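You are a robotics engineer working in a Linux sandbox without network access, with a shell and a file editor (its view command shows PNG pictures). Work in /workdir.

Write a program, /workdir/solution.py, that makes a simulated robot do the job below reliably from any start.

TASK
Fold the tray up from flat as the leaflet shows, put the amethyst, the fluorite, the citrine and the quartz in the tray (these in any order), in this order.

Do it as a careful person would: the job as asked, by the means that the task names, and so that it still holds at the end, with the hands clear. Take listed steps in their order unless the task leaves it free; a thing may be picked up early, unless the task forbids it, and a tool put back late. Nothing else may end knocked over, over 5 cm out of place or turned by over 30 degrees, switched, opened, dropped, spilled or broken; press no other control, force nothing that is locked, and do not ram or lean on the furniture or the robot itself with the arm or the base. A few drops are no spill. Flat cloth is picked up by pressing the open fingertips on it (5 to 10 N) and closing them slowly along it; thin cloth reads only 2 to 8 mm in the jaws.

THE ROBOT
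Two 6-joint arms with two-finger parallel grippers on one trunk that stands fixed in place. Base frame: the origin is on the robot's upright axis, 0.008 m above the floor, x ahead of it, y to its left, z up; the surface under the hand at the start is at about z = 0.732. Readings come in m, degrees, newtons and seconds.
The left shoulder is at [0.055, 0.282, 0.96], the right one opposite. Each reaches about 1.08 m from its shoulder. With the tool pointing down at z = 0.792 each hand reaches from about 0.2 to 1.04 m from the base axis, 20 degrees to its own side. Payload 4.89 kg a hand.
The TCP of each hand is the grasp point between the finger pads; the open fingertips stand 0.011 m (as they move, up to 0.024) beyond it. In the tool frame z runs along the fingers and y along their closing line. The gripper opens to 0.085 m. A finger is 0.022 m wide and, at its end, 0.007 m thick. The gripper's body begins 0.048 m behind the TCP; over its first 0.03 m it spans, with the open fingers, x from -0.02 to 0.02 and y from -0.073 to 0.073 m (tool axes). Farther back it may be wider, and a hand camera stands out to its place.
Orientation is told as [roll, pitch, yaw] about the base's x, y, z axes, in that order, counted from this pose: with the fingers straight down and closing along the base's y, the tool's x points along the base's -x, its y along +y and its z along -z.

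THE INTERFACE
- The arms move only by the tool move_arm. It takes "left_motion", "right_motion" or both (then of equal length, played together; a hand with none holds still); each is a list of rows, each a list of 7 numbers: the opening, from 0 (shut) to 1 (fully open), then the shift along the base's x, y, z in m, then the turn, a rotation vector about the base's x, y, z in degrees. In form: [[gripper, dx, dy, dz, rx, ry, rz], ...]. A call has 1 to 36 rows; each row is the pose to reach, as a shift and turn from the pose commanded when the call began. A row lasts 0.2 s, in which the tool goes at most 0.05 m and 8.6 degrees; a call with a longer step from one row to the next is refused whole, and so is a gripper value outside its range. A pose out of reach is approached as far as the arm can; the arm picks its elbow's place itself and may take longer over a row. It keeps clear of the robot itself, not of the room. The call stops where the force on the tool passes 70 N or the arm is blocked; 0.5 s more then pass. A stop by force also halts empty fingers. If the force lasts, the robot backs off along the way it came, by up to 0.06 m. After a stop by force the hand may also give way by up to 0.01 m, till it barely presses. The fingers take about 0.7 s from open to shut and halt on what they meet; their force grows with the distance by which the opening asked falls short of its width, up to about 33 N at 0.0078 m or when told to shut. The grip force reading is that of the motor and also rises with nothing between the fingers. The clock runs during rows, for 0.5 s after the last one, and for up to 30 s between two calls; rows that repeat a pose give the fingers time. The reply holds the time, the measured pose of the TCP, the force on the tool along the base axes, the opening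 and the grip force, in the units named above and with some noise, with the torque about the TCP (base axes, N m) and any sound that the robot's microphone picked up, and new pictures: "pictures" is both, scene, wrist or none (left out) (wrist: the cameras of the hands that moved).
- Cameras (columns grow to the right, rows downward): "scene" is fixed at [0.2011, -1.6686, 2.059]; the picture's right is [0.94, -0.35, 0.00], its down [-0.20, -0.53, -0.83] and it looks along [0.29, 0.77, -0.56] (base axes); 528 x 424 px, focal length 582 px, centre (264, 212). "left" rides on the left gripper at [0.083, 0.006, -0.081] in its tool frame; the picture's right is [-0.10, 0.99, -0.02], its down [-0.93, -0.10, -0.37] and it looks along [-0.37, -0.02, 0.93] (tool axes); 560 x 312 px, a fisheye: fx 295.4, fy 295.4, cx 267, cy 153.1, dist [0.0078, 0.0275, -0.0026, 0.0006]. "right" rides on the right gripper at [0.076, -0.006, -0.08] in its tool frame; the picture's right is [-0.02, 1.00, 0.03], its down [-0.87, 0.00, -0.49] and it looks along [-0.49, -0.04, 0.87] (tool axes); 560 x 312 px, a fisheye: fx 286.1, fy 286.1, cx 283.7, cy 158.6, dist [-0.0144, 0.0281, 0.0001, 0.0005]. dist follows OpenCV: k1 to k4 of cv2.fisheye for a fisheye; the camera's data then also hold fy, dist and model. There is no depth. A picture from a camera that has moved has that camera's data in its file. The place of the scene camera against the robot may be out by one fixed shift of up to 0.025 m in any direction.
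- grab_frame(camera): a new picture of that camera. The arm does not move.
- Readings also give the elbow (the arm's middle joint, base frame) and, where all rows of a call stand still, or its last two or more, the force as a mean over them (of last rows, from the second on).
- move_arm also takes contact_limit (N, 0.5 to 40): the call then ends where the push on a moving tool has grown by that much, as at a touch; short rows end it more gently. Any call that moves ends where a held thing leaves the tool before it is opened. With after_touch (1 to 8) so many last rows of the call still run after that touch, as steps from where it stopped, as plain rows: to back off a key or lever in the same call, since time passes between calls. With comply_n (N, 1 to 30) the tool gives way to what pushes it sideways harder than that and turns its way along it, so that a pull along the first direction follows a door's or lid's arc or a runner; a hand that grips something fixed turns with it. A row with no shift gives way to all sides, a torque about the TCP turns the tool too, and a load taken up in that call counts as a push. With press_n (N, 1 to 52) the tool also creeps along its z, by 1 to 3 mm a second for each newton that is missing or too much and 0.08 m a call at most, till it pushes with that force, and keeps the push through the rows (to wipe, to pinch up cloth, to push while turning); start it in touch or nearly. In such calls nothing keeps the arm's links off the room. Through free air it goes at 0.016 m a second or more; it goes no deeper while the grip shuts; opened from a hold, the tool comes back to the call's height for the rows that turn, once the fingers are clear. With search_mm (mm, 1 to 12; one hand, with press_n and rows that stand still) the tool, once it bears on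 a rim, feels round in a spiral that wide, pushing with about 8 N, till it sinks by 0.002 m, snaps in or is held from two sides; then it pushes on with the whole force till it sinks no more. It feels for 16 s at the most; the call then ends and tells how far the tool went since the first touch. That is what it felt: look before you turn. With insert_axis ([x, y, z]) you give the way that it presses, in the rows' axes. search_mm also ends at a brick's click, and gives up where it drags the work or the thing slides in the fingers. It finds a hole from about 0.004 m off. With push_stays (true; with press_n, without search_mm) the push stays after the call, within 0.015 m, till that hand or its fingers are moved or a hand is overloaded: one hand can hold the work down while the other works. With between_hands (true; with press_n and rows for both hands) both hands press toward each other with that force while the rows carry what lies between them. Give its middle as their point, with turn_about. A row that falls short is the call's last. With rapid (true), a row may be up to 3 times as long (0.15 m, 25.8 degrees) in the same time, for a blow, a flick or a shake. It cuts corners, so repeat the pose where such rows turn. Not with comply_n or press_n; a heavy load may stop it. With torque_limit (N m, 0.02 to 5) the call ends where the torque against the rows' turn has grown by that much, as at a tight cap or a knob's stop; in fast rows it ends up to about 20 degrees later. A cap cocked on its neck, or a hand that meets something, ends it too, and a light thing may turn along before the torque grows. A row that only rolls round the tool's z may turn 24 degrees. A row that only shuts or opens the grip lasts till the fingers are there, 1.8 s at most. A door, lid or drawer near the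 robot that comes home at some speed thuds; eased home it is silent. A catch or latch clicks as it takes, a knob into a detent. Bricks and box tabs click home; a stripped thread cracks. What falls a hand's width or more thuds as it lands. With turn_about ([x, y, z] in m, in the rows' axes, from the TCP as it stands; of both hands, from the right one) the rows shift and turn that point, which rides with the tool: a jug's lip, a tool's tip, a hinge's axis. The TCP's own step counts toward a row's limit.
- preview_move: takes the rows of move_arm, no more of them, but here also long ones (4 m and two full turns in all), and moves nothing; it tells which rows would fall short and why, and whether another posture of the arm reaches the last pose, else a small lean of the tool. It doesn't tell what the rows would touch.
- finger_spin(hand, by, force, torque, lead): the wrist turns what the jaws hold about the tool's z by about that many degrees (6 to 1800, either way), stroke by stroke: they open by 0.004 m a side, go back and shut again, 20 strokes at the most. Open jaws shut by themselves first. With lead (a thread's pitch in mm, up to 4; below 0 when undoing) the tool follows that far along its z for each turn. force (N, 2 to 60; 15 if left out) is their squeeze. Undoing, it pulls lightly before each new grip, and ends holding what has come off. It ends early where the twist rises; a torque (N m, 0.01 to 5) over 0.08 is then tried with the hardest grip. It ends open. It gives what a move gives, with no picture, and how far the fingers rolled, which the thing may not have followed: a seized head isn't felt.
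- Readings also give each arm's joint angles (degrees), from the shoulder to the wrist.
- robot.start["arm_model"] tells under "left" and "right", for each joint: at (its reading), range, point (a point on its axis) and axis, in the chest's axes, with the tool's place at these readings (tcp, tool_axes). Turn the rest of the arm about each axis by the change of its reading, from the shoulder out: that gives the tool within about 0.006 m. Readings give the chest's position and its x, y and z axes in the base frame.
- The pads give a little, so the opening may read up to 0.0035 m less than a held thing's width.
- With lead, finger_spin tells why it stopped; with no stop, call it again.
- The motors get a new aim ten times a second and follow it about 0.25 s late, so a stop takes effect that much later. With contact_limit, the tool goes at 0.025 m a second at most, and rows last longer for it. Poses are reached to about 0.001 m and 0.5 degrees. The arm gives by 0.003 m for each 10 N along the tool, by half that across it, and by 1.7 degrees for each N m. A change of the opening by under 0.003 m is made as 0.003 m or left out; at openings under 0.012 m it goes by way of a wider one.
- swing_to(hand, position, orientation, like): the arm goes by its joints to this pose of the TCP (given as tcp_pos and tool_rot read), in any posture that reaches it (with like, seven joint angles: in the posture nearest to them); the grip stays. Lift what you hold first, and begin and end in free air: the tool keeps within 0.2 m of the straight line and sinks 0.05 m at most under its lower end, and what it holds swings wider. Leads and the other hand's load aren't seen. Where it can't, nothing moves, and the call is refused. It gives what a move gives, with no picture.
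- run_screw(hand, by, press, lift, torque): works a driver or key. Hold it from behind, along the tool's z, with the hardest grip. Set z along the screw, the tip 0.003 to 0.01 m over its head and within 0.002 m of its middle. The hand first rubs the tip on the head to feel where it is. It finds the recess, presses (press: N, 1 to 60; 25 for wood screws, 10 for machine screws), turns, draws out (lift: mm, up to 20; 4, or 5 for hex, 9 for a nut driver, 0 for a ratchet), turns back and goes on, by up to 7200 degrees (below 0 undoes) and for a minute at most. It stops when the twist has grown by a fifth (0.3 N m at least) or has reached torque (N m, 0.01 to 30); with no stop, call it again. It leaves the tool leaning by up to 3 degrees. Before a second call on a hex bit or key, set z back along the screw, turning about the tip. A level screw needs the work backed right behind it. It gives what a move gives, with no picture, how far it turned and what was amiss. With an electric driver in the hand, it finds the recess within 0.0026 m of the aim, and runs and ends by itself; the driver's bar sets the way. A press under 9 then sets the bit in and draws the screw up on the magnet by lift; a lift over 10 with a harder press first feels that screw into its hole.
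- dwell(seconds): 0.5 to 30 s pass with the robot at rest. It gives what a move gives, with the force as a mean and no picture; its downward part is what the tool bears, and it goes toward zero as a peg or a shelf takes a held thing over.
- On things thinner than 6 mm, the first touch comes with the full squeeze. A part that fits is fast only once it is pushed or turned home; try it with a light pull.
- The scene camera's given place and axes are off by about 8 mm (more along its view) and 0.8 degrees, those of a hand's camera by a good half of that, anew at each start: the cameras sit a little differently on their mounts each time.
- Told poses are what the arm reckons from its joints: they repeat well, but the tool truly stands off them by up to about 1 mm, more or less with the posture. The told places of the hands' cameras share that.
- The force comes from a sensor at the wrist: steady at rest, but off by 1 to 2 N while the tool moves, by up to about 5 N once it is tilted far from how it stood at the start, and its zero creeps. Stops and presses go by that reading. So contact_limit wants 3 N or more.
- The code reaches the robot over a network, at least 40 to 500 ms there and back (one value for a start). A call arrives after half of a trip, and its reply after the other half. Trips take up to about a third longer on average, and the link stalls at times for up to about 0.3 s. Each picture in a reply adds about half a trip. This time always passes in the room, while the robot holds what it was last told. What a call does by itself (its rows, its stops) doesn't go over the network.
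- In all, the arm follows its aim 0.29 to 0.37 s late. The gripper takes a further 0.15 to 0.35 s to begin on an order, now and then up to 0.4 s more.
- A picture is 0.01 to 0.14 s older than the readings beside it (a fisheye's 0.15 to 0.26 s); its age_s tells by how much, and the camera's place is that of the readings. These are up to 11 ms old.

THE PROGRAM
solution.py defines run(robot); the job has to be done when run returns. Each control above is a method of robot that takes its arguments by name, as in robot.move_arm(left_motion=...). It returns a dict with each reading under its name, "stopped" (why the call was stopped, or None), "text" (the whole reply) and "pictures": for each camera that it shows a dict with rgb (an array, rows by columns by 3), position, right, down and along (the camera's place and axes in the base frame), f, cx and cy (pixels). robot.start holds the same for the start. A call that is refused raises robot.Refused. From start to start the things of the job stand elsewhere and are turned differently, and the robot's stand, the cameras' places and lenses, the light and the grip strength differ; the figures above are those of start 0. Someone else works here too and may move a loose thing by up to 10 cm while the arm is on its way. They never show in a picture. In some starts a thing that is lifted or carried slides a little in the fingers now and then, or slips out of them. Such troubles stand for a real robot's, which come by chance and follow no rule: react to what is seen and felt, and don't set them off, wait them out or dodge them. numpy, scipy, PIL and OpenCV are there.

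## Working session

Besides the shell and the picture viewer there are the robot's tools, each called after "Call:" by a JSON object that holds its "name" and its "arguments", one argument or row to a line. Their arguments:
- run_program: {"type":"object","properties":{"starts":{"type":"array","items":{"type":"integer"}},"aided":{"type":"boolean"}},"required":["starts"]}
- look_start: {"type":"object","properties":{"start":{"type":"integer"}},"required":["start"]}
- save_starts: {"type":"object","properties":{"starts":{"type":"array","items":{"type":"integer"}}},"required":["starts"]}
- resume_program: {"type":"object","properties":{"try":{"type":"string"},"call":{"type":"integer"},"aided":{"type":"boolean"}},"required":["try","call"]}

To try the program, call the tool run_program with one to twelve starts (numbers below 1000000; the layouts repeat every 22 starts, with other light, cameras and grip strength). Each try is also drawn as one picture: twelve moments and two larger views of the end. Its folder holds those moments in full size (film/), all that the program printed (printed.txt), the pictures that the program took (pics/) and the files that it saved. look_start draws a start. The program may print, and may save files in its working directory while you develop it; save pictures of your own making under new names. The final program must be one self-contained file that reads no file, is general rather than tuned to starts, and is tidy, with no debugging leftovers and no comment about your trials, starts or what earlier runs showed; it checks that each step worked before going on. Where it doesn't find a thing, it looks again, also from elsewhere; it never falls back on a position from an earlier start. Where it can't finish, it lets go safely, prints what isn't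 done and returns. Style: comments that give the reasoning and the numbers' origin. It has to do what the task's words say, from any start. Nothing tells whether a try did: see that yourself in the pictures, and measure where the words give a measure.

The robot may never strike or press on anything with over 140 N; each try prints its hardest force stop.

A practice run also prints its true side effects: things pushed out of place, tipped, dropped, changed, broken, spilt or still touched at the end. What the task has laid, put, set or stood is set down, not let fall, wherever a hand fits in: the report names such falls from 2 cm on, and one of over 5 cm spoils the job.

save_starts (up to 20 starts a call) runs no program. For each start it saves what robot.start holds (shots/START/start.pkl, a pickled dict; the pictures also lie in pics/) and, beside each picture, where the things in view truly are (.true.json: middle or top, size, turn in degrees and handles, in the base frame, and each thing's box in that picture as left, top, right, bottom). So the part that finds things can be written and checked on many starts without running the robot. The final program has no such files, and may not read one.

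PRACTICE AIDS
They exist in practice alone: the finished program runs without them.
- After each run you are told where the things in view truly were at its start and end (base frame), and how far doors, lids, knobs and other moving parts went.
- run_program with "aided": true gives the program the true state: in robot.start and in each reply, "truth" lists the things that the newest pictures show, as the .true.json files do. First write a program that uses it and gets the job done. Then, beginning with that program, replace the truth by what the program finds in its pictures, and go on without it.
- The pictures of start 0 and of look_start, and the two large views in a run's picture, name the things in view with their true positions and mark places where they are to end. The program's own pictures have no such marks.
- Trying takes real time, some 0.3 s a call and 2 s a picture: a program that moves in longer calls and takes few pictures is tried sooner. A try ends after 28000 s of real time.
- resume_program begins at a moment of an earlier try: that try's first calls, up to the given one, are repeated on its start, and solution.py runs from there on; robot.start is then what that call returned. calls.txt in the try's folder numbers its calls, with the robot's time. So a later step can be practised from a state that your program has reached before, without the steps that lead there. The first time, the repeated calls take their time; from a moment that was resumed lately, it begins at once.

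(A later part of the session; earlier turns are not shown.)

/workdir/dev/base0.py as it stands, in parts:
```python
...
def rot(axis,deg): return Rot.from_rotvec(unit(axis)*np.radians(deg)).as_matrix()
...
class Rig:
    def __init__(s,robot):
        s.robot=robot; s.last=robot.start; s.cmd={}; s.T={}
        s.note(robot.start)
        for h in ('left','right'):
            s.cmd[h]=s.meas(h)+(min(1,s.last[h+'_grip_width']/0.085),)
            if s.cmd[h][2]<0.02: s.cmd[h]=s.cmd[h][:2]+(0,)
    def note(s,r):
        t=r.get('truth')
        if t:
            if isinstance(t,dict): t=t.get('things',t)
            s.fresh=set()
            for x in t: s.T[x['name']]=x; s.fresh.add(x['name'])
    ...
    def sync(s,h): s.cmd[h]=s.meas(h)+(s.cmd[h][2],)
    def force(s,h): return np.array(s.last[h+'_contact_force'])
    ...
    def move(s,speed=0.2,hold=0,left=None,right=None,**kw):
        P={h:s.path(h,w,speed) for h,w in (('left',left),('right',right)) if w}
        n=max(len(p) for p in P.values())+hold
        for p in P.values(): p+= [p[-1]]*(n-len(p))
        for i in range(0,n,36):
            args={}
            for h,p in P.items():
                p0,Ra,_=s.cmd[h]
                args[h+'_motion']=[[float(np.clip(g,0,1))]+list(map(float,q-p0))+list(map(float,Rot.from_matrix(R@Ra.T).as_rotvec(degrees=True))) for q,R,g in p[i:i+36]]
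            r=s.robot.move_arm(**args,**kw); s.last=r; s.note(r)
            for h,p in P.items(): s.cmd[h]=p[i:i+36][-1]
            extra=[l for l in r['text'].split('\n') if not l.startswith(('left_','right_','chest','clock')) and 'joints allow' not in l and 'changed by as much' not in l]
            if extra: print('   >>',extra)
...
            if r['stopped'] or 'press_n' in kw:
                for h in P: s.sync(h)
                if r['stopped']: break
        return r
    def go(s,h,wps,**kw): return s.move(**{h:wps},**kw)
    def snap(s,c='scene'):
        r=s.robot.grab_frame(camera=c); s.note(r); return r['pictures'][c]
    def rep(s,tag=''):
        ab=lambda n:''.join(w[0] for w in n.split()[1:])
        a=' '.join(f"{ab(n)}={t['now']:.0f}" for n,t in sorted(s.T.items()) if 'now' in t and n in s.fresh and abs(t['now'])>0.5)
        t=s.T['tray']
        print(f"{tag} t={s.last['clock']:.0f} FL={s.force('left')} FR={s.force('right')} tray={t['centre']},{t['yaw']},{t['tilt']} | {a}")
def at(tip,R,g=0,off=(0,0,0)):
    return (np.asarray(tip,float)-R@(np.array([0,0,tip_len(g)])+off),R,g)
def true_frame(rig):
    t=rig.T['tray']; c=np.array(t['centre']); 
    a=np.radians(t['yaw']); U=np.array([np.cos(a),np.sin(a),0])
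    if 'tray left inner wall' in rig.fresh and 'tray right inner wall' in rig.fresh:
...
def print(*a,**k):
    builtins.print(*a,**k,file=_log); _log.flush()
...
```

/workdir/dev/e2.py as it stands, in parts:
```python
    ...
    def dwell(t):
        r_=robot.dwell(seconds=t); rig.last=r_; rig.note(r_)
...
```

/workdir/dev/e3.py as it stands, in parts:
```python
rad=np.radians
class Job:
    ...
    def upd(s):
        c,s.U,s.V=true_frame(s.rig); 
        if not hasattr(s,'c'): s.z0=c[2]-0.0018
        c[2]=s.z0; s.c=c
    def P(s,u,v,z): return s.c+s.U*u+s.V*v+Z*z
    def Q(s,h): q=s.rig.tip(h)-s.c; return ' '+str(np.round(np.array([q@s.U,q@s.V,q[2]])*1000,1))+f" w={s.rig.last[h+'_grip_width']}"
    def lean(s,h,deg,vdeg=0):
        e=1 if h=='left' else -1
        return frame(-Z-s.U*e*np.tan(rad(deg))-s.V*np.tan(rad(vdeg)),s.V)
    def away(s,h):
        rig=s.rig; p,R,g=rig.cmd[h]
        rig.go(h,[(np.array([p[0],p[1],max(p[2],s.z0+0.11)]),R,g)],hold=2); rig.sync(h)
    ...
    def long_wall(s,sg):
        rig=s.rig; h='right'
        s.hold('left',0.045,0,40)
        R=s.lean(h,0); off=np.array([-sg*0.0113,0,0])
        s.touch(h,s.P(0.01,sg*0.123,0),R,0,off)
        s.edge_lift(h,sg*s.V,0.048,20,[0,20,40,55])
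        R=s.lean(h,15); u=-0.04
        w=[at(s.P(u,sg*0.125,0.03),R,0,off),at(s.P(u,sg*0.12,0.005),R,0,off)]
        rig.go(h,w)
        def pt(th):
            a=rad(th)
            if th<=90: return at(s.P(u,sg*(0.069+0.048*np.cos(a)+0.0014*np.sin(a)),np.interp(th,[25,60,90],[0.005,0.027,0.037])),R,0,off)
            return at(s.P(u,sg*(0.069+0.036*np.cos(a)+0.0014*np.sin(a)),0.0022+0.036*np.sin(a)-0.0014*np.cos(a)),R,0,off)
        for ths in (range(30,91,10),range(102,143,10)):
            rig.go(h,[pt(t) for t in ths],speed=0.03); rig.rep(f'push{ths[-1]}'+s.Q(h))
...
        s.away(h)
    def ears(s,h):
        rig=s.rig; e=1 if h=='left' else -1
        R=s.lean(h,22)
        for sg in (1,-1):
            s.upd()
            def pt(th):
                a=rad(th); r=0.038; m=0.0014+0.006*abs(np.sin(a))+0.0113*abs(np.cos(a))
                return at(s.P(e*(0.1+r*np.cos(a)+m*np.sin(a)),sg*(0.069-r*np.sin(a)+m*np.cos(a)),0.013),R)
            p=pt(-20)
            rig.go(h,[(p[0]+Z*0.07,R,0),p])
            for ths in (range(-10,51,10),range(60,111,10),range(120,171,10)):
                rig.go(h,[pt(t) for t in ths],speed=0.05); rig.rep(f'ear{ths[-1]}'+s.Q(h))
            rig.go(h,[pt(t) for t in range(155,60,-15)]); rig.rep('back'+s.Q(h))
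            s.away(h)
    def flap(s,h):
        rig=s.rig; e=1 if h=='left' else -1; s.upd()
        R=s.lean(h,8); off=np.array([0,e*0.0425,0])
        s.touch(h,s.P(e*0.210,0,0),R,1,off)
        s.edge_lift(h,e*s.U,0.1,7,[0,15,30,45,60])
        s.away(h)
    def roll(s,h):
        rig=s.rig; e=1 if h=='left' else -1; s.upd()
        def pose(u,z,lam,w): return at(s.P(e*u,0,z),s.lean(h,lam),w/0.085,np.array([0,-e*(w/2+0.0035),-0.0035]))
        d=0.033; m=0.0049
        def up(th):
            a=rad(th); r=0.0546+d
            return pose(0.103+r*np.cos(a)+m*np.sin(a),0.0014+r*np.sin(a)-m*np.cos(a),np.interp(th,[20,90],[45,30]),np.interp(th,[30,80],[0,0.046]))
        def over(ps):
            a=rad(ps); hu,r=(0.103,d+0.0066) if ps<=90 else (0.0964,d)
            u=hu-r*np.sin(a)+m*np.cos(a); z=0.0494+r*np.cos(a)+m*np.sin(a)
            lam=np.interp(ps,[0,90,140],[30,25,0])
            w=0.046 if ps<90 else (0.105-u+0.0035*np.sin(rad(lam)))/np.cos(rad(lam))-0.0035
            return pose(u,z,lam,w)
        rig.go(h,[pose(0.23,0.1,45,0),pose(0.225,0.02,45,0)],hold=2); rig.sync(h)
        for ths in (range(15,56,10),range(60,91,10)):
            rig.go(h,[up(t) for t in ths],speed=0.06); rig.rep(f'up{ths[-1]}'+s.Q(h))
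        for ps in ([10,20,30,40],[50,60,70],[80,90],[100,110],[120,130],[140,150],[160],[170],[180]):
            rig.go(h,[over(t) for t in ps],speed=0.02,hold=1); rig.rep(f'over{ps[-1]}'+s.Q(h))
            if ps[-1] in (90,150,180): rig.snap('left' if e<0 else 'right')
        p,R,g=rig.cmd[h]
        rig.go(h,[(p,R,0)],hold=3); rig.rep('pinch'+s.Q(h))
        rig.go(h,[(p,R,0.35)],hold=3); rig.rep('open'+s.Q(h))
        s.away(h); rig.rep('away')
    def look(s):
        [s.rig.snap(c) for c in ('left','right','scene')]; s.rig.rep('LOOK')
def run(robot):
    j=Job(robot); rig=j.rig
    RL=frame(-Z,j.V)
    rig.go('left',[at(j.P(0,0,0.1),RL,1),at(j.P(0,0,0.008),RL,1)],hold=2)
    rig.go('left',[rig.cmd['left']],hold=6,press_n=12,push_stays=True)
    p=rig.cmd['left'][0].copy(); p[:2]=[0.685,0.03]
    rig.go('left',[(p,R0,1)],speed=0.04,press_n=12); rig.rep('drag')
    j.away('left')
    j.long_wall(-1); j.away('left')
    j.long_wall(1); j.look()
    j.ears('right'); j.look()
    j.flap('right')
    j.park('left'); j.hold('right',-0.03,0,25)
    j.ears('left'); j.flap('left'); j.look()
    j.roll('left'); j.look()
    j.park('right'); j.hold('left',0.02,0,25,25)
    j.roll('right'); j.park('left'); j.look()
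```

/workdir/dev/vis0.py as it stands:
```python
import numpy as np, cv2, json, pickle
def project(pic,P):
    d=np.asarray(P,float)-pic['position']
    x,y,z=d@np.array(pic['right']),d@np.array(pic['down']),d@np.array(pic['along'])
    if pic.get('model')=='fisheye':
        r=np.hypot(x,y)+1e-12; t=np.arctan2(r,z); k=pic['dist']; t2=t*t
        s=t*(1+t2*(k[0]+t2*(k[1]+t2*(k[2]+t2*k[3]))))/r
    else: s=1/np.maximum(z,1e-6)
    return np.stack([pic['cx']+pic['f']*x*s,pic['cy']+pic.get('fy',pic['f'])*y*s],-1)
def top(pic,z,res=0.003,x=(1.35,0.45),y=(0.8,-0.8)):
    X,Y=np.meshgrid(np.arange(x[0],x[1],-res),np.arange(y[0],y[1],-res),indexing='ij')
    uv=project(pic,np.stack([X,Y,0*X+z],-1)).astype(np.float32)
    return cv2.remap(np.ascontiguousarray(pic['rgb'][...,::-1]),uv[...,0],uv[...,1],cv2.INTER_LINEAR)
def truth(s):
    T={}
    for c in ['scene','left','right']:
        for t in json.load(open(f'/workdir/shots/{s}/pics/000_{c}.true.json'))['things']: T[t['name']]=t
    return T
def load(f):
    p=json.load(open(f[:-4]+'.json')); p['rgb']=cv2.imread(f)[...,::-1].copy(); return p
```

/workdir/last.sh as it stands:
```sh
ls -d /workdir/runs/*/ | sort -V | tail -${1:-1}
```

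```bash
cd /workdir
python3 - <<'EOF'
s=open('dev/base0.py').read()
s=s.replace("            if r['stopped'] or 'press_n' in kw:","            if r['stopped'] and 'contact_limit' not in kw:\n                s.rep('STOP'); s.snap('scene'); s.snap('left'); s.snap('right'); raise RuntimeError(r['stopped'])\n            if r['stopped'] or 'press_n' in kw:")
open('dev/base0.py','w').write(s)
s=open('dev/e3.py').read()
s=s.replace("(range(30,91,10),range(100,141,10),range(150,171,10))","(range(30,91,10),range(102,143,10))")
s=s.replace("        rig.go(h,[pt(t) for t in range(160,60,-15)],hold=1)","        if sg>0: s.robot.dwell(seconds=30)\n        rig.go(h,[pt(t) for t in range(130,50,-15)],hold=1)")
s=s.replace("s.rig.go('left',[s.rig.cmd['left']],pictures='both')","[s.rig.snap(c) for c in ('left','right','scene')]")
open('dev/e3.py','w').write(s)
EOF
cat dev/base0.py dev/e3.py > solution.py
```

```text
(no output)
```

Call:
{"name": "run_program", "arguments": {
  "starts": [3],
  "aided": true
}}

```text
start 3: the program ran to its end; ended at 292 s after 137 calls; force stops 0; side effects: none; picture: runs/012_start3/film.png
truly, at the start (base frame, m): tray middle [0.781, 0.079, 0.747], turned -96.0 degrees; amethyst middle [0.774, 0.43, 0.768], turned 24.0 degrees; tray inside top [0.785, 0.079, 0.748], turned -96.0 degrees; fluorite middle [0.867, 0.351, 0.767], turned -156.0 degrees; citrine middle [0.859, -0.192, 0.768], turned 62.0 degrees; quartz middle [0.699, -0.346, 0.766], turned -129.0 degrees; tray left front ear middle [0.703, 0.218, 0.747], turned to 0.0 degrees (shut 90.0, open 0.0); tray left inner wall middle [0.8, 0.26, 0.747], turned to 0.0 degrees (shut 90.0, open 0.0); tray right front ear middle [0.676, -0.041, 0.747], turned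 to 0.0 degrees (shut 90.0, open 0.0); tray left wall top middle [0.797, 0.233, 0.747], turned to 0.0 degrees (shut 90.0, open 0.0); tray left outer wall middle [0.794, 0.206, 0.747], turned to 0.0 degrees (shut 90.0, open 0.0); tray right inner wall middle [0.762, -0.102, 0.747], turned to 0.0 degrees (shut 90.0, open 0.0); tray right wall top middle [0.765, -0.075, 0.747], turned to 0.0 degrees (shut 90.0, open 0.0); tray right outer wall middle [0.768, -0.048, 0.747], turned to 0.0 degrees (shut 90.0, open 0.0); mounted finch middle [0.769, 0.64, 0.822], turned 106.0 degrees; tray front wall middle [0.689, 0.089, 0.747], turned to 0.0 degrees (shut 90.0, open 0.0)
truly, at the end (base frame, m): tray middle [0.694, 0.04, 0.747], turned -93.0 degrees; amethyst middle [0.774, 0.43, 0.768], turned 24.0 degrees; tray inside top [0.698, 0.039, 0.748], turned -93.0 degrees; fluorite middle [0.867, 0.351, 0.767], turned -156.0 degrees; citrine middle [0.859, -0.192, 0.768], turned 62.0 degrees; quartz middle [0.699, -0.346, 0.766], turned -129.0 degrees; tray right front ear middle [0.645, -0.061, 0.775], turned to 84.9 degrees (shut 90.0, open 0.0); tray right outer wall middle [0.687, -0.088, 0.747], turned to 0.8 degrees (shut 90.0, open 0.0); tray right wall top middle [0.686, -0.115, 0.748], turned to 0.1 degrees (shut 90.0, open 0.0); tray right back ear middle [0.775, -0.095, 0.761], turned to -0.9 degrees (shut 90.0, open 0.0); tray right inner wall middle [0.685, -0.142, 0.748], turned to 0.3 degrees (shut 90.0, open 0.0); tray front wall middle [0.62, 0.043, 0.771], turned to 78.5 degrees (shut 90.0, open 0.0); tray back wall middle [0.782, 0.035, 0.762], turned to 37.5 degrees (shut 90.0, open 0.0); tray left inner wall middle [0.703, 0.221, 0.747], turned to -1.0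 degrees (shut 90.0, open 0.0); tray left wall top middle [0.702, 0.194, 0.748], turned to -0.9 degrees (shut 90.0, open 0.0); tray left front ear middle [0.655, 0.144, 0.775], turned to 85.9 degrees (shut 90.0, open 0.0)
truly, parts that move: tray left front ear turns from 90 (shut) to 0 (open) degrees: 0 at the start, -5.8 to 166.5 on the way, 85.9 at the end; tray left inner wall turns from 90 (shut) to 0 (open) degrees: 0 at the start, -1 to 6.8 on the way, -1 at the end; tray right front ear turns from 90 (shut) to 0 (open) degrees: 0 at the start, -5.8 to 164.5 on the way, 84.9 at the end; tray left wall top turns from 90 (shut) to 0 (open) degrees: 0 at the start, -0.9 to 7.4 on the way, -0.9 at the end; tray left outer wall turns from 90 (shut) to 0 (open) degrees: 0 at the start, 0 to 8.2 on the way, 1 at the end; tray right inner wall turns from 90 (shut) to 0 (open) degrees: 0 at the start, 0 to 6.4 on the way, 0.3 at the end; tray right wall top turns from 90 (shut) to 0 (open) degrees: 0 at the start, 0 to 7.1 on the way, 0.1 at the end; tray right outer wall turns from 90 (shut) to 0 (open) degrees: 0 at the start, 0 to 8.9 on the way, 0.8 at the end
```

```bash
cd /workdir; cat $(./last.sh)/log.txt | sed -n '9,10p;19,200p' | sed 's/ w=0.0 / /; s/tray=//; s/, 0.747//'
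```

```text
push90 [-40.1 -82.8  36.3] t=39 FL=[-11.6   2.3  40.7] FR=[ 3.9 -0.9 -1.4] [0.69, 0.039],-92.0,0 | bw=89
push142 [-39.6 -55.5  28.6] t=42 FL=[-11.2   1.8  40.6] FR=[ 6.  -0.4  4.2] [0.69, 0.039],-92.0,0 | bw=135 lbe=-1 rbe=-1
push90 [-40.1  83.2  35.6] t=74 FL=[ 6.3  2.9 40.6] FR=[-4.4 -1.4 -0.9] [0.7, 0.041],-90.0,0 | bw=69 fw=88 lbe=-1
push142 [-39.8  55.4  27.2] t=77 FL=[ 6.7  2.6 40.1] FR=[-8.8 -0.4  5. ] [0.7, 0.04],-90.0,0 | bw=69 fw=136 lbe=-1 lfe=-3 rfe=-3
back [-39.8 109.6  24. ] t=110 FL=[ 6.1  2.1 40.7] FR=[ 0.2 -0.8  1. ] [0.7, 0.04],-90.0,0 | bw=69 fw=82 lbe=-1 lfe=-1 rfe=-1
LOOK t=112 FL=[ 5.8  2.2 40.6] FR=[-0.7 -0.8  1. ] [0.7, 0.04],-90.0,0 | bw=69 fw=82 lbe=-1 lfe=-1 rfe=-1
ear50 [-134.7   48.4   12.8] t=117 FL=[ 5.5  1.  40.8] FR=[-2.  -1.7  1.4] [0.7, 0.04],-90.0,0 | bw=69 fw=84 lbe=-1 lfe=-1 rfe=50
ear110 [-97.4  29.7  12.6] t=119 FL=[ 5.1  0.7 40.6] FR=[-1.  -2.6  1.7] [0.7, 0.04],-90.0,0 | bw=69 fw=84 lbe=-1 lfe=-1 rfe=108
ear170 [-65.2  49.2  13.2] t=122 FL=[ 5.2  0.9 40.8] FR=[ 0.  -1.7  1.5] [0.7, 0.04],-90.0,0 | bw=69 fw=77 lbe=-1 lfe=-1 rfe=164
back [-126.8   39.6   12.8] t=124 FL=[ 5.1  1.3 40.8] FR=[-0.8 -1.2  1.3] [0.7, 0.04],-90.0,0 | bw=69 fw=77 lbe=-1 lfe=-1 rfe=85
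ear50 [-134.8  -48.3   12.9] t=130 FL=[-0.2  3.4 40.8] FR=[-0.5 -1.6  1.3] [0.696, 0.041],-92.0,0 | bw=38 fw=77 lfe=-1 rbe=-2 rfe=85 row=1
ear110 [-97.5 -29.4  13.5] t=132 FL=[-0.4  3.3 41.4] FR=[-1.  -1.7  1.6] [0.696, 0.041],-92.0,0 | bw=38 fw=77 lfe=-1 rbe=-2 rfe=85 row=1
ear170 [-64.6 -49.   13.2] t=134 FL=[-0.5  3.  40.9] FR=[-0.8 -1.   1.8] [0.696, 0.041],-92.0,0 | bw=38 fw=77 lbe=-1 lfe=-1 rbe=-2 rfe=85 row=1
back [-126.2  -39.4   13.3] t=137 FL=[ 0.   3.1 41.1] FR=[-0.8 -1.5  0.9] [0.696, 0.041],-92.0,0 | bw=38 fw=77 lfe=-1 rbe=-2 rfe=85 row=1
LOOK t=138 FL=[-0.4  3.1 41.2] FR=[-0.9 -1.3  1.3] [0.696, 0.041],-92.0,0 | bw=38 fw=77 lbe=-1 lfe=-1 rbe=-2 row=1
touch [-168.    -0.2    6.5] w=0.0852 t=144 FL=[ 0.2  2.6 41.2] FR=[-1.   0.5  2.4] [0.696, 0.041],-92.0,0 | bw=38 fw=77 lfe=-1 rbe=-2 rfe=85 row=1
edge [-161.4   -0.6    6.2] w=0.0852 t=147 FL=[-0.1  2.8 41.1] FR=[ 0.9 -6.4  1.8] [0.696, 0.041],-92.0,0 | bw=38 fw=77 lfe=-1 rbe=-2 rfe=85 row=1
arc15 [-157.5   -0.6   32. ] w=0.0852 t=148 FL=[ 0.   2.8 40.6] FR=[-1.2 -4.8  0.7] [0.696, 0.041],-92.0,0 | bw=38 fw=77 lfe=-1 rbe=-2 rfe=85 riw=6 row=9 rwt=7
arc30 [-143.8   -0.7   56.3] w=0.0852 t=150 FL=[ 0.   2.6 41.2] FR=[-0.3 -0.4  0.6] [0.696, 0.041],-92.0,0 | bw=38 fw=77 lfe=-1 rbe=-2 rfe=85 row=1
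arc45 [-120.7   -0.2   71.9] w=0.0852 t=152 FL=[ 0.   2.5 40.8] FR=[-0.5 -0.2  0.2] [0.696, 0.041],-92.0,0 | bw=38 fw=77 lfe=-1 rbe=-2 rfe=85 row=1
arc60 [-93.9  -0.   80.5] w=0.0852 t=154 FL=[ 0.2  2.3 40.9] FR=[-0.7  0.1  0.6] [0.696, 0.041],-92.0,0 | bw=38 fw=77 lbe=-1 lfe=-1 rbe=-2 rfe=85 row=1
released [-126.6    0.1   83.1] w=0.0852 t=156 FL=[ 0.1  2.7 41.1] FR=[-0.4 -0.2  0.6] [0.696, 0.041],-92.0,0 | bw=38 fw=77 lbe=-1 lfe=-1 rfe=85 row=1
hold [-30.3  -0.1   3.6] t=167 FL=[ 0.6 -1.6 -0.1] FR=[-4.4 -1.2 25.1] [0.693, 0.04],-93.0,0 | bw=38 fw=79 rbe=-2 rfe=84 row=1
ear50 [135.   49.   13.7] t=172 FL=[-0.4  0.   0.1] FR=[-4.6 -1.4 25. ] [0.693, 0.04],-93.0,0 | bw=38 fw=79 lfe=51 rbe=-2 rfe=84 row=1
ear110 [98.1 29.7 13.5] t=174 FL=[-0.1 -0.1  0.3] FR=[-4.3 -1.4 24.9] [0.693, 0.04],-93.0,0 | bw=38 fw=79 lbe=-1 lfe=108 rfe=84 row=1
ear170 [65.3 49.4 13.9] t=176 FL=[ 1.4 -0.7  0. ] FR=[-4.6 -1.2 24.5] [0.693, 0.04],-93.0,0 | bw=38 fw=79 lfe=166 rbe=-2 rfe=84 row=1
back [126.4  39.5  13. ] t=178 FL=[ 1.4 -1.5  0.6] FR=[-4.2 -1.3 24.7] [0.693, 0.04],-93.0,0 | bw=38 fw=79 lfe=86 rbe=-2 rfe=84 row=1
ear50 [134.9 -48.6  12.9] t=185 FL=[ 0.7 -1.5  0.4] FR=[-4.1 -1.6 24.7] [0.694, 0.04],-93.0,0 | bw=38 fw=79 lbe=-2 lfe=86 rfe=84 row=1
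ear110 [ 97.  -30.2  13.1] t=188 FL=[ 0.8 -1.7  0.7] FR=[-4.2 -1.4 24.6] [0.694, 0.04],-93.0,0 | bw=38 fw=79 lbe=-2 lfe=86 rfe=84 row=1
ear170 [ 65.  -49.5  13.4] t=190 FL=[ 0.7 -0.9  1.1] FR=[-4.  -1.3 24.8] [0.694, 0.04],-93.0,0 | bw=38 fw=79 lbe=-2 lfe=86 rbe=-1 rfe=84 row=1
back [127.4 -39.8  12.9] t=192 FL=[ 0.7 -1.6  0.7] FR=[-4.  -1.5 24.7] [0.694, 0.04],-93.0,0 | bw=38 fw=79 lbe=-2 lfe=86 rfe=84 row=1
touch [168.1  -0.    6.6] w=0.0852 t=198 FL=[ 0.5 -0.7  0.7] FR=[-4.2 -1.6 24.6] [0.694, 0.04],-93.0,0 | bw=38 fw=79 lbe=-2 lfe=86 rfe=84 row=1
edge [161.7  -0.6   6.1] w=0.0852 t=201 FL=[ 1.   6.3 -0.4] FR=[-3.9 -1.8 24.6] [0.694, 0.04],-93.0,0 | bw=38 fw=79 lbe=-2 lfe=86 rfe=84 row=1
arc15 [156.9  -0.7  32.3] w=0.0852 t=203 FL=[ 1.5  3.  -0.1] FR=[-4.  -2.3 24.6] [0.694, 0.04],-93.0,0 | bw=38 fw=79 lbe=-2 lfe=86 liw=7 low=8 lwt=7 rfe=84 row=1
arc30 [142.8  -0.6  55.7] w=0.0852 t=204 FL=[ 0.2 -0.5  0. ] FR=[-4.4 -1.7 24.9] [0.694, 0.04],-93.0,0 | bw=38 fw=79 lbe=-2 lfe=86 liw=-1 low=1 lwt=-1 rfe=84 row=1
arc45 [117.   -0.3  69.9] w=0.0852 t=206 FL=[0.  0.  0.2] FR=[-4.3 -3.1 24.5] [0.694, 0.04],-93.0,0 | bw=38 fw=79 lbe=-2 lfe=86 liw=-1 low=1 lwt=-1 rfe=84 row=1
arc60 [87.7 -0.  75.4] w=0.0852 t=208 FL=[0.1 0.1 0. ] FR=[-4.4 -3.9 24.9] [0.694, 0.04],-93.0,0 | bw=38 fw=79 lbe=-2 lfe=86 low=1 lwt=-1 rbe=-1 rfe=84 row=1
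released [121.1  -0.2  78.1] w=0.0852 t=210 FL=[ 0.  -0.5  0.1] FR=[-4.5 -4.2 24.7] [0.694, 0.04],-93.0,0 | bw=38 fw=79 lbe=-2 lfe=86 liw=-1 low=1 lwt=-1 rfe=84 row=1
LOOK t=212 FL=[ 0.6  0.2 -0.4] FR=[-4.6 -4.  24.8] [0.694, 0.04],-93.0,0 | bw=38 fw=79 lfe=86 liw=-1 low=1 lwt=-1 rbe=-1 rfe=84 row=1
up55 [167.6  -0.1  58.4] w=0.0228 t=218 FL=[ 0.6 -2.   0.2] FR=[-4.2 -4.3 24.7] [0.694, 0.04],-93.0,0 | bw=38 fw=79 lbe=-2 lfe=86 liw=-1 low=1 lwt=-1 rfe=84 row=1
up90 [129.2   0.4  72.7] w=0.046 t=220 FL=[ 1.2 -1.8  0.2] FR=[-3.9 -3.7 24.6] [0.694, 0.04],-93.0,0 | bw=38 fw=79 lbe=-2 lfe=86 liw=-1 low=1 lwt=-1 rfe=84 row=1
over40 [102.8   0.4  67. ] w=0.046 t=223 FL=[ 1.3 -1.3  0.5] FR=[-4.2 -3.9 24.8] [0.694, 0.04],-93.0,0 | bw=38 fw=79 lbe=-2 lfe=86 liw=-1 low=1 lwt=-1 rfe=84 row=1
over70 [90.   0.1 52.7] w=0.046 t=226 FL=[ 1.4 -1.1  0.4] FR=[-4.7 -4.1 25.1] [0.694, 0.04],-93.0,0 | bw=38 fw=79 lbe=-2 lfe=86 liw=-1 low=1 lwt=-1 rfe=84 row=1
over90 [84.8  0.1 40. ] w=0.046 t=228 FL=[ 0.5 -1.6  0.7] FR=[-4.1 -3.5 25. ] [0.694, 0.04],-93.0,0 | bw=38 fw=79 lbe=-2 lfe=86 liw=-1 low=1 lwt=-1 rfe=84 row=1
over110 [86.   0.5 33.4] w=0.04 t=229 FL=[ 0.1 -0.2  0.6] FR=[-4.3 -4.  24.9] [0.694, 0.04],-93.0,0 | bw=38 fw=79 lbe=-2 lfe=86 liw=-1 low=1 lwt=-1 rfe=84 row=1
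over130 [88.4 -0.1 26.3] w=0.034 t=231 FL=[ 0.3 -1.1  1.2] FR=[-4.5 -4.2 25. ] [0.694, 0.04],-93.0,0 | bw=38 fw=79 lbe=-2 lfe=87 liw=-1 low=1 lwt=-1 rfe=84 row=1
over150 [92.   0.3 19.5] w=0.026 t=233 FL=[ 0.1 -0.5  0.7] FR=[-4.3 -4.1 24.8] [0.694, 0.04],-93.0,0 | bw=38 fw=79 lbe=-2 lfe=87 liw=-1 low=1 lwt=-1 rfe=84 row=1
over160 [95.  -0.1 16.1] w=0.0208 t=235 FL=[0.4 0.  0.5] FR=[-4.1 -3.9 25.1] [0.694, 0.04],-93.0,0 | bw=38 fw=79 lbe=-2 lfe=87 liw=-1 low=1 lwt=-1 rfe=84 row=1
over170 [97.6  0.3 14.1] w=0.016 t=236 FL=[-0.2 -0.4 -0.3] FR=[-4.  -3.9 25. ] [0.694, 0.04],-93.0,0 | bw=38 fw=79 lbe=-2 lfe=86 liw=-1 low=1 lwt=-1 rfe=84 row=1
over180 [100.5   0.8  12.5] w=0.01 t=238 FL=[-0.1 -0.8  0.4] FR=[-4.1 -4.  25. ] [0.694, 0.04],-93.0,0 | bw=38 fw=79 lbe=-2 lfe=87 liw=-1 low=1 lwt=-1 rfe=84 row=1
pinch [100.1   0.5  13.1] w=0.0028 t=240 FL=[ 1.5 -0.7  1.1] FR=[-3.9 -4.  24.7] [0.694, 0.04],-93.0,0 | bw=38 fw=79 lbe=-2 lfe=90 liw=-1 low=1 lwt=-1 rfe=84 row=1
open [100.5   0.3  13.1] w=0.03 t=242 FL=[ 0.2 -0.6  0.2] FR=[-4.  -3.8 24.8] [0.694, 0.04],-93.0,0 | bw=38 fw=79 lbe=-2 lfe=86 liw=-1 low=1 lwt=-1 rfe=84 row=1
away t=244 FL=[-0.5 -0.4 -0.8] FR=[-4.1 -4.  24.7] [0.694, 0.04],-93.0,0 | bw=38 fw=79 lbe=-2 lfe=86 low=1 lwt=-1 rbe=-1 rfe=84 row=1
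LOOK t=244 FL=[-0.5 -0.4 -0.8] FR=[-4.1 -4.  24.7] [0.694, 0.04],-93.0,0 | bw=38 fw=79 lbe=-2 lfe=86 low=1 lwt=-1 rbe=-1 rfe=84 row=1
hold [20.4 -0.   3. ] t=255 FL=[-5.2  0.  25. ] FR=[-0.6 -1.1  1.4] [0.693, 0.04],-93.0,0 | bw=38 fw=79 lbe=-2 lfe=86 liw=-1 low=1 lwt=-1 rfe=84 row=1
up55 [-167.2   -0.5   58.1] w=0.0228 t=262 FL=[-5.1  0.1 25. ] FR=[-1.8 -2.6  2. ] [0.694, 0.04],-93.0,0 | bw=38 fw=79 lfe=86 low=1 lwt=-1 rbe=-1 rfe=84 row=1
up90 [-129.5    0.2   72.1] w=0.046 t=264 FL=[-4.6 -0.5 24.9] FR=[-1.5 -2.2  2. ] [0.694, 0.04],-93.0,0 | bw=38 fw=79 lfe=86 low=1 lwt=-1 rbe=-1 rfe=84 row=1
over40 [-103.1   -0.4   66.5] w=0.046 t=266 FL=[-4.6 -0.2 25. ] FR=[-1.4 -2.3  1.8] [0.694, 0.04],-93.0,0 | bw=38 fw=79 lfe=86 low=1 lwt=-1 rbe=-1 rfe=84 row=1
over70 [-89.9  -0.2  52. ] w=0.046 t=269 FL=[-4.8 -0.1 25. ] FR=[-0.8 -1.9  1.8] [0.694, 0.04],-93.0,0 | bw=38 fw=79 lfe=86 low=1 lwt=-1 rbe=-1 rfe=84 row=1
over90 [-85.5   0.2  39.8] w=0.0432 t=271 FL=[-4.5 -0.2 24.9] FR=[-1.  -2.1  1.7] [0.694, 0.04],-93.0,0 | bw=38 fw=79 lfe=86 low=1 lwt=-1 rbe=-1 rfe=87 row=1
over110 [-86.1  -0.3  33. ] w=0.04 t=272 FL=[-5.4 -0.1 25.2] FR=[-0.8 -0.7  1.2] [0.694, 0.04],-93.0,0 | bw=38 fw=79 lfe=86 low=1 lwt=-1 rbe=-1 rfe=86 row=1
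over130 [-88.4  -0.1  26. ] w=0.034 t=274 FL=[-5.2  0.3 25.1] FR=[0.  0.  0.6] [0.694, 0.04],-93.0,0 | bw=38 fw=79 lfe=86 low=1 lwt=-1 rbe=-1 rfe=87 row=1
over150 [-92.6  -0.3  19.3] w=0.026 t=276 FL=[-5.1 -0.3 24.8] FR=[0.  0.7 0.1] [0.694, 0.04],-93.0,0 | bw=38 fw=79 lfe=86 low=1 lwt=-1 rbe=-1 rfe=87 row=1
over160 [-95.1  -0.4  15.4] w=0.0208 t=278 FL=[-5.2 -0.3 24.9] FR=[0.2 0.2 0.3] [0.694, 0.04],-93.0,0 | bw=38 fw=79 lfe=86 low=1 lwt=-1 rbe=-1 rfe=87 row=1
over170 [-97.3  -0.   13.2] w=0.016 t=279 FL=[-5.3  0.  24.9] FR=[-0.3  0.3  0.2] [0.694, 0.04],-93.0,0 | bw=38 fw=79 lfe=86 low=1 lwt=-1 rbe=-1 rfe=87 row=1
over180 [-100.    -0.3   12.3] w=0.01 t=281 FL=[-5.  -0.2 24.7] FR=[-0.2  0.3  0.2] [0.694, 0.04],-93.0,0 | bw=38 fw=79 lfe=86 low=1 lwt=-1 rbe=-1 rfe=87 row=1
pinch [-100.7   -0.9   12.1] w=0.0028 t=283 FL=[-4.8 -0.2 24.9] FR=[ 0.   0.3 -0.1] [0.694, 0.04],-93.0,0 | bw=38 fw=79 lfe=86 low=1 lwt=-1 rbe=-1 rfe=90 row=1
open [-100.9   -0.4   13. ] w=0.03 t=286 FL=[-4.9 -0.2 24.8] FR=[0.  0.3 0. ] [0.694, 0.04],-93.0,0 | bw=38 fw=78 lfe=86 low=1 lwt=-1 rbe=-1 rfe=85 row=1
away t=287 FL=[-4.7 -0.1 24.7] FR=[ 0.   0.2 -0.4] [0.694, 0.04],-93.0,0 | bw=38 fw=78 lbe=-2 lfe=86 low=1 lwt=-1 rbe=-1 rfe=85 row=1
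LOOK t=291 FL=[ 0.6 -1.   0.3] FR=[ 0.   0.2 -0.5] [0.694, 0.04],-93.0,0 | bw=38 fw=78 lfe=86 liw=-1 lwt=-1 rbe=-1 rfe=85 row=1
```

```bash
cd /workdir
python3 - <<'EOF'
import sys; sys.path+=['dev','.']
from vis0 import *
st=pickle.load(open('shots/3/start.pkl','rb'))
for c,ys in (('left',(0.45,0.3)),('right',(-0.05,-0.2))):
    p=st['pictures'][c]
    for y in ys:
        xs=np.arange(0.57,0.64,0.003)
        uv=project(p,np.stack([xs,0*xs+y,0*xs+0.7455],-1)).astype(np.float32)
        col=cv2.remap(p['rgb'],uv[None,:,0],uv[None,:,1],1)[0].astype(int)
        print(c,y,[(round(float(x),3),int(k[0]-k[2])) for x,k in zip(xs,col)][3:18])
EOF
```

```text
left 0.45 [(0.579, 25), (0.582, 26), (0.585, 25), (0.588, 24), (0.591, 25), (0.594, 26), (0.597, 41), (0.6, 76), (0.603, 92), (0.606, 116), (0.609, 119), (0.612, 120), (0.615, 106), (0.618, 69), (0.621, 65)]
left 0.3 [(0.579, 27), (0.582, 28), (0.585, 29), (0.588, 28), (0.591, 28), (0.594, 30), (0.597, 50), (0.6, 75), (0.603, 94), (0.606, 120), (0.609, 126), (0.612, 124), (0.615, 106), (0.618, 75), (0.621, 71)]
right -0.05 [(0.579, 22), (0.582, 21), (0.585, 20), (0.588, 21), (0.591, 21), (0.594, 22), (0.597, 29), (0.6, 51), (0.603, 73), (0.606, 86), (0.609, 108), (0.612, 127), (0.615, 133), (0.618, 129), (0.621, 110)]
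right -0.2 [(0.579, 20), (0.582, 20), (0.585, 21), (0.588, 20), (0.591, 19), (0.594, 20), (0.597, 27), (0.6, 49), (0.603, 72), (0.606, 85), (0.609, 104), (0.612, 126), (0.615, 132), (0.618, 129), (0.621, 110)]
```

```bash
cd /workdir && python3 - <<'EOF'
s=open('dev/base0.py').read()
a=s.index("    def rep(s"); b=s.index("def at(")
s=s[:a]+'''    def rep(s,tag=''):
        ab=lambda n:''.join(w[0] for w in n.split()[1:])
        if not hasattr(s,'old'): s.old={}
        now={ab(n):round(t['now']) for n,t in sorted(s.T.items()) if 'now' in t and n in s.fresh}
        t=s.T['tray']; now['tray']=(round(t['centre'][0]*1000),round(t['centre'][1]*1000),round(t['yaw']),t['tilt'])
        ch={k:v for k,v in now.items() if (v!=s.old.get(k) if k=='tray' else abs(v-s.old.get(k,0))>1) or tag.startswith('LOOK')}
        s.old.update(ch)
        f=lambda h:','.join(f'{x:.0f}' for x in s.force(h))
        print(f"{tag} #{s.n} L{f('left')} R{f('right')} | "+' '.join(f'{k}={v}' for k,v in ch.items()))
'''+s[b:]
s=s.replace("s.robot=robot; s.last","s.n=-1; s.robot=robot; s.last").replace("        t=r.get('truth')\n","        t=r.get('truth'); s.n+=1\n")
s=s.replace("    def snap(","    def dwell(s,t):\n        s.last=s.robot.dwell(seconds=t); s.note(s.last)\n    def snap(")
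open('dev/base0.py','w').write(s)
s=open('dev/e3.py').read()
s=s.replace("""return ' '+str(np.round(np.array([q@s.U,q@s.V,q[2]])*1000,1))+f" w={s.rig.last[h+'_grip_width']}\"""","""return f" ({q@s.U*1e3:.0f},{q@s.V*1e3:.0f},{q[2]*1e3:.0f};{s.rig.last[h+'_grip_width']*1e3:.1f})\"""")
s=s.replace("if sg>0: s.robot.dwell(seconds=30)","rig.dwell(30); rig.dwell(30)")
s=s.replace("""            p=pt(-20)
""","""            p=at(s.P(e*0.138,sg*0.115,0.013),R)
""")
a=s.index("    def flap(s"); b=s.index("    def roll(")
s=s[:a]+'''    def front_wall(s):
        rig=s.rig; h='right'; off=np.array([-0.0113,0,0]); s.upd()
        def pt(th):
            a=rad(th)
            return at(s.P(0,(0.069+0.036*np.cos(a)+0.0014*np.sin(a)),0.0014+0.036*np.sin(a)-0.0014*np.cos(a)),s.lean(h,10,np.interp(th,[40,130],[60,25])),0,off)
        p=pt(-25)
        rig.go(h,[(p[0]+s.V*0.04+Z*0.1,p[1],0),(p[0]+s.V*0.04,p[1],0)],hold=1); rig.sync(h)
        for ths in (range(-25,41,10),range(50,91,10),range(102,143,10)):
            rig.go(h,[pt(t) for t in ths],speed=0.04); rig.rep(f'push{ths[-1]}'+s.Q(h))
        rig.dwell(30)
        rig.go(h,[pt(t) for t in range(130,50,-15)],hold=1); rig.rep('back'+s.Q(h))
        s.away(h)
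    def flap(s,h):
        rig=s.rig; e=1 if h=='left' else -1; s.upd()
        R=rot(Z,-e*20)@s.lean(h,0,62); off=np.array([-0.0113,0,0])
        def pt(th,v=0.055):
            a=rad(th); r=0.08; m=0.007
            return at(s.P(e*(0.103+r*np.cos(a)+m*np.sin(a)),v,r*np.sin(a)-m*np.cos(a)),R,0,off)
        p=pt(-6,0.09)
        rig.go(h,[(p[0]+Z*0.1,R,0),p],hold=1); rig.sync(h)
        for ths in (range(-6,35,10),range(44,85,10)):
            rig.go(h,[pt(t) for t in ths],speed=0.07); rig.rep(f'flap{ths[-1]}'+s.Q(h))
        rig.go(h,[pt(t) for t in (70,55,40,30)]+[pt(30,0.1)],speed=0.1); rig.rep('back')
        s.away(h)
'''+s[b:]
s=s.replace("[0.685,0.03]","[0.632,0.03]").replace("""j.long_wall(-1); j.away('left')
    j.long_wall(1); j.look()""","""j.long_wall(-1); j.front_wall(); j.look()""")
open('dev/e3.py','w').write(s)
EOF
cat dev/base0.py dev/e3.py > solution.py
```

```text
(no output)
```

Call:
{"name": "run_program", "arguments": {
  "starts": [3],
  "aided": true
}}

```text
start 3: the program crashed; ended at 274 s after 91 calls; force stops 0; side effects: mn tray is still touched; mn tray left side is still touched; mn tray right front ear is still touched; mn tray right back ear is still touched; mn tray left inner is still touched; picture: runs/013_start3/film.png
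truly, at the start (base frame, m): tray middle [0.781, 0.079, 0.747], turned -96.0 degrees; amethyst middle [0.774, 0.43, 0.768], turned 24.0 degrees; tray inside top [0.785, 0.079, 0.748], turned -96.0 degrees; fluorite middle [0.867, 0.351, 0.767], turned -156.0 degrees; citrine middle [0.859, -0.192, 0.768], turned 62.0 degrees; quartz middle [0.699, -0.346, 0.766], turned -129.0 degrees; tray left front ear middle [0.703, 0.218, 0.747], turned to 0.0 degrees (shut 90.0, open 0.0); tray left inner wall middle [0.8, 0.26, 0.747], turned to 0.0 degrees (shut 90.0, open 0.0); tray right front ear middle [0.676, -0.041, 0.747], turned to 0.0 degrees (shut 90.0, open 0.0); tray left wall top middle [0.797, 0.233, 0.747], turned to 0.0 degrees (shut 90.0, open 0.0); tray left outer wall middle [0.794, 0.206, 0.747], turned to 0.0 degrees (shut 90.0, open 0.0); tray right inner wall middle [0.762, -0.102, 0.747], turned to 0.0 degrees (shut 90.0, open 0.0); tray right wall top middle [0.765, -0.075, 0.747], turned to 0.0 degrees (shut 90.0, open 0.0); tray right outer wall middle [0.768, -0.048, 0.747], turned to 0.0 degrees (shut 90.0, open 0.0); mounted finch middle [0.769, 0.64, 0.822], turned 106.0 degrees; tray front wall middle [0.689, 0.089, 0.747], turned to 0.0 degrees (shut 90.0, open 0.0)
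truly, at the end (base frame, m): tray middle [0.637, 0.042, 0.747], turned -92.0 degrees; amethyst middle [0.774, 0.43, 0.768], turned 24.0 degrees; tray inside top [0.641, 0.042, 0.748], turned -92.0 degrees; fluorite middle [0.867, 0.351, 0.767], turned -156.0 degrees; citrine middle [0.859, -0.192, 0.768], turned 62.0 degrees; quartz middle [0.699, -0.346, 0.766], turned -129.0 degrees; tray left inner wall middle [0.639, 0.132, 0.799], turned to 61.7 degrees (shut 90.0, open 0.0); tray left wall top middle [0.64, 0.157, 0.796], turned to 43.5 degrees (shut 90.0, open 0.0); tray left outer wall middle [0.64, 0.152, 0.77], turned to 74.3 degrees (shut 90.0, open 0.0); tray left front ear middle [0.597, 0.146, 0.775], turned to 86.2 degrees (shut 90.0, open 0.0); tray left back ear middle [0.684, 0.143, 0.776], turned to 85.4 degrees (shut 90.0, open 0.0); tray right back ear middle [0.678, -0.067, 0.776], turned to 74.7 degrees (shut 90.0, open 0.0); tray right outer wall middle [0.633, -0.08, 0.762], turned to 37.5 degrees (shut 90.0, open 0.0); tray right front ear middle [0.589, -0.063, 0.775], turned to 76.3 degrees (shut 90.0, open 0.0); tray back wall middle [0.711, 0.04, 0.771], turned to 77.4 degrees (shut 90.0, open 0.0); tray front wall middle [0.563, 0.045, 0.771], turned to 79.3 degrees (shut 90.0, open 0.0)
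truly, parts that move: tray left front ear turns from 90 (shut) to 0 (open) degrees: 0 at the start, -2.8 to 167.2 on the way, 86.2 at the end; tray left inner wall turns from 90 (shut) to 0 (open) degrees: 0 at the start, 0 to 67.6 on the way, 61.7 at the end; tray right front ear turns from 90 (shut) to 0 (open) degrees: 0 at the start, -2.8 to 165.6 on the way, 76.3 at the end; tray left wall top turns from 90 (shut) to 0 (open) degrees: 0 at the start, 0 to 59.3 on the way, 43.5 at the end; tray left outer wall turns from 90 (shut) to 0 (open) degrees: 0 at the start, 0 to 95 on the way, 74.3 at the end; tray right inner wall turns from 90 (shut) to 0 (open) degrees: 0 at the start, 0 to 3.6 on the way, 1.4 at the end; tray right wall top turns from 90 (shut) to 0 (open) degrees: 0 at the start, 0 to 5.3 on the way, 1.3 at the end; tray right outer wall turns from 90 (shut) to 0 (open) degrees: 0 at the start, 0 to 80.4 on the way, 37.5 at the end
Traceback (most recent call last):
  File "solution.py", line 217, in run
    j.roll('left'); j.look()
    ~~~~~~^^^^^^^^
  File "solution.py", line 196, in roll
    rig.go(h,[over(t) for t in ps],speed=0.02,hold=1); rig.rep(f'over{ps[-1]}'+s.Q(h))
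    ~~~~~~^^^^^^^^^^^^^^^^^^^^^^^^^^^^^^^^^^^^^^^^^^^
  File "solution.py", line 56, in go
    def go(s,h,wps,**kw): return s.move(**{h:wps},**kw)
                                 ~~~~~~^^^^^^^^^^^^^^^^
  File "solution.py", line 51, in move
    s.rep('STOP'); s.snap('scene'); s.snap('left'); s.snap('right'); raise RuntimeError(r['stopped'])
                                                                     ^^^^^^^^^^^^^^^^^^^^^^^^^^^^^^^^
RuntimeError: stopped in row 2 (left hand): the held thing left the tool; the commanded pose is now the measured one
```

```bash
cd /workdir; cat $(./last.sh)/log.txt
```

```text
drag #3 L4,2,11 R-0,-0,0 | tray=(639, 35, -91, 0)
hold (46,0,4;0.0) #6 L-9,-1,39 R0,0,-0 | tray=(638, 35, -91, 0)
touch (10,-134,-0;0.0) #8 L-8,-1,39 R-0,1,1 | tray=(639, 35, -91, 0)
edge (8,-127,2;0.0) #9 L-10,-0,41 R20,-1,0 | bw=2 tray=(637, 35, -92, 0)
arc20 (8,-123,18;0.0) #10 L-11,-0,41 R19,-1,0 | bw=22 tray=(636, 35, -92, 0)
arc40 (8,-112,35;0.0) #11 L-10,-0,40 R15,-2,7 | bw=46
arc55 (8,-100,44;0.0) #12 L-10,-0,40 R12,-3,13 | bw=65
released (10,-128,40;0.0) #13 L-10,-1,40 R-1,0,-0 | bw=30
push90 (-40,-84,36;0.0) #15 L-9,-1,40 R4,-1,-1 | bw=88 tray=(637, 35, -92, 0)
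push142 (-41,-56,28;0.0) #16 L-9,-1,40 R6,-1,4 | bw=135
back (-40,-110,24;0.0) #19 L-5,-1,39 R-1,-1,1 | bw=81 tray=(637, 36, -93, 0)
push35 (2,105,9;0.0) #22 L-5,-1,38 R-2,-4,-6 | fw=32
push90 (2,80,30;0.0) #23 L-4,-1,38 R-6,-0,-2 | fw=87
push142 (2,53,23;0.0) #24 L-3,-1,38 R-6,0,5 | fw=135 tray=(638, 36, -93, 0)
back (2,97,22;0.0) #26 L-1,-1,40 R-0,-1,2 | fw=81 tray=(639, 35, -93, 0)
LOOK #30 L-1,0,40 R-0,-2,1 | bw=81 fw=81 lbe=-1 lfe=-1 liw=0 low=0 lwt=0 rbe=-1 rfe=-1 row=0 tray=(639, 35, -93, 0)
ear50 (-134,49,13;0.0) #32 L-1,-0,40 R-2,-2,2 | fw=83 rfe=50
ear110 (-97,30,13;0.0) #33 L-1,-0,40 R-1,-2,2 | rfe=108
ear170 (-65,50,13;0.0) #34 L-1,-0,40 R-0,-2,2 | fw=77 rfe=166
back (-127,39,13;0.0) #35 L-0,-0,40 R-1,-1,2 | rfe=86
ear50 (-135,-49,14;0.0) #38 L-1,-1,40 R0,-2,1 | bw=83 rbe=49
ear110 (-97,-30,13;0.0) #39 L-1,-0,40 R-1,-3,2 | rbe=108
ear170 (-65,-49,13;0.0) #40 L-0,-1,40 R-2,-2,1 | bw=77 rbe=165
back (-127,-40,14;0.0) #41 L-0,-0,40 R-1,-1,1 | rbe=86
LOOK #45 L-1,-0,40 R-1,-2,1 | bw=77 fw=77 lbe=-1 lfe=-1 low=0 lwt=0 rbe=86 rfe=85 row=0 rwt=0 tray=(639, 35, -93, 0)
flap34 (-175,60,28;0.0) #47 L-0,-1,39 R-1,-2,-0 | riw=4 row=29 rwt=5
flap84 (-120,60,68;0.0) #48 L0,-1,40 R0,-4,2 | rfe=87 row=80
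back #49 L-0,-1,39 R-1,-3,2 | rfe=85 riw=1 rwt=1
hold (-31,-2,9;0.0) #54 L0,-2,-0 R-6,-4,25 | rbe=84 row=38 tray=(637, 36, -93, 0)
ear50 (134,49,14;0.0) #56 L0,0,0 R-6,-4,24 | lfe=52 tray=(638, 36, -93, 0)
ear110 (97,30,13;0.0) #57 L0,0,0 R-5,-4,24 | lfe=109
ear170 (65,49,13;0.0) #58 L2,-1,-1 R-5,-4,24 | lfe=167
back (126,40,14;0.0) #59 L1,-1,1 R-5,-4,24 | lfe=86
ear50 (135,-48,13;0.0) #62 L2,0,1 R-3,-6,25 | lbe=44 rbe=82 rfe=83 tray=(633, 37, -90, 0)
ear110 (98,-30,13;0.0) #63 L1,-0,0 R-3,-5,24 | lbe=123 tray=(632, 37, -89, 0)
ear170 (65,-49,13;0.0) #64 L-1,0,0 R-2,-6,24 | lbe=172 tray=(635, 38, -91, 0)
back (126,-40,14;0.0) #65 L0,-2,0 R-2,-6,24 | lbe=90 tray=(636, 38, -91, 0)
flap34 (175,60,28;0.0) #68 L3,-0,3 R-1,-7,25 | liw=3 low=18 lwt=5 tray=(636, 38, -91, 3)
flap84 (120,60,69;0.0) #69 L2,-0,4 R-0,-6,24 | low=78
back #70 L4,-2,5 R0,-7,25 | liw=1 lwt=1 rbe=80 rfe=81 tray=(636, 39, -91, 0)
LOOK #74 L3,-2,5 R-0,-7,24 | bw=77 fw=78 lfe=86 liw=1 lwt=1 rbe=80 rfe=81 riw=1 row=38 rwt=1 tray=(636, 39, -91, 0)
up55 (167,-0,59;23.2) #76 L2,-1,-0 R-1,-7,24 | low=57
up90 (129,-0,73;45.6) #77 L0,-1,-0 R-1,-7,24 | lfe=89 liw=4 low=87 lwt=5
over40 (103,-0,69;47.2) #78 L0,1,3 R-0,-7,24 | lbe=112 lfe=114 liw=12 low=95 lwt=16 tray=(636, 40, -91, 0)
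over70 (90,-0,54;46.8) #79 L1,0,4 R-0,-7,23 | lbe=114 lfe=118 lwt=50
over90 (85,-0,46;46.8) #80 L-2,1,12 R-1,-10,24 | lfe=120 liw=19 lwt=59 rbe=78 rfe=79 tray=(636, 40, -92, 0)
over110 (83,-1,43;47.2) #82 L-4,-7,22 R-0,-10,24 | lbe=111 lfe=111 liw=53 lwt=39
over130 (85,-1,35;55.6) #83 L-2,-4,16 R-1,-9,25 | lbe=101 lfe=89 liw=68 low=87 lwt=33 rbe=75 rfe=77 tray=(637, 42, -92, 0)
over150 (91,-1,23;56.8) #84 L2,-1,7 R-2,-10,24 | lbe=96 liw=63 low=83 lwt=40
over160 (94,-1,19;58.4) #86 L1,-1,7 R-2,-10,25 | lbe=92 lfe=87 low=80 lwt=42
over170 (97,-1,17;59.2) #87 L1,-2,5 R-2,-9,25 | lbe=88 low=76
   >> ['stopped in row 2 (left hand): the held thing left the tool; the commanded pose is now the measured one']
STOP #88 L1,-0,4 R-2,-10,25 | lbe=85 low=74 lwt=44
```

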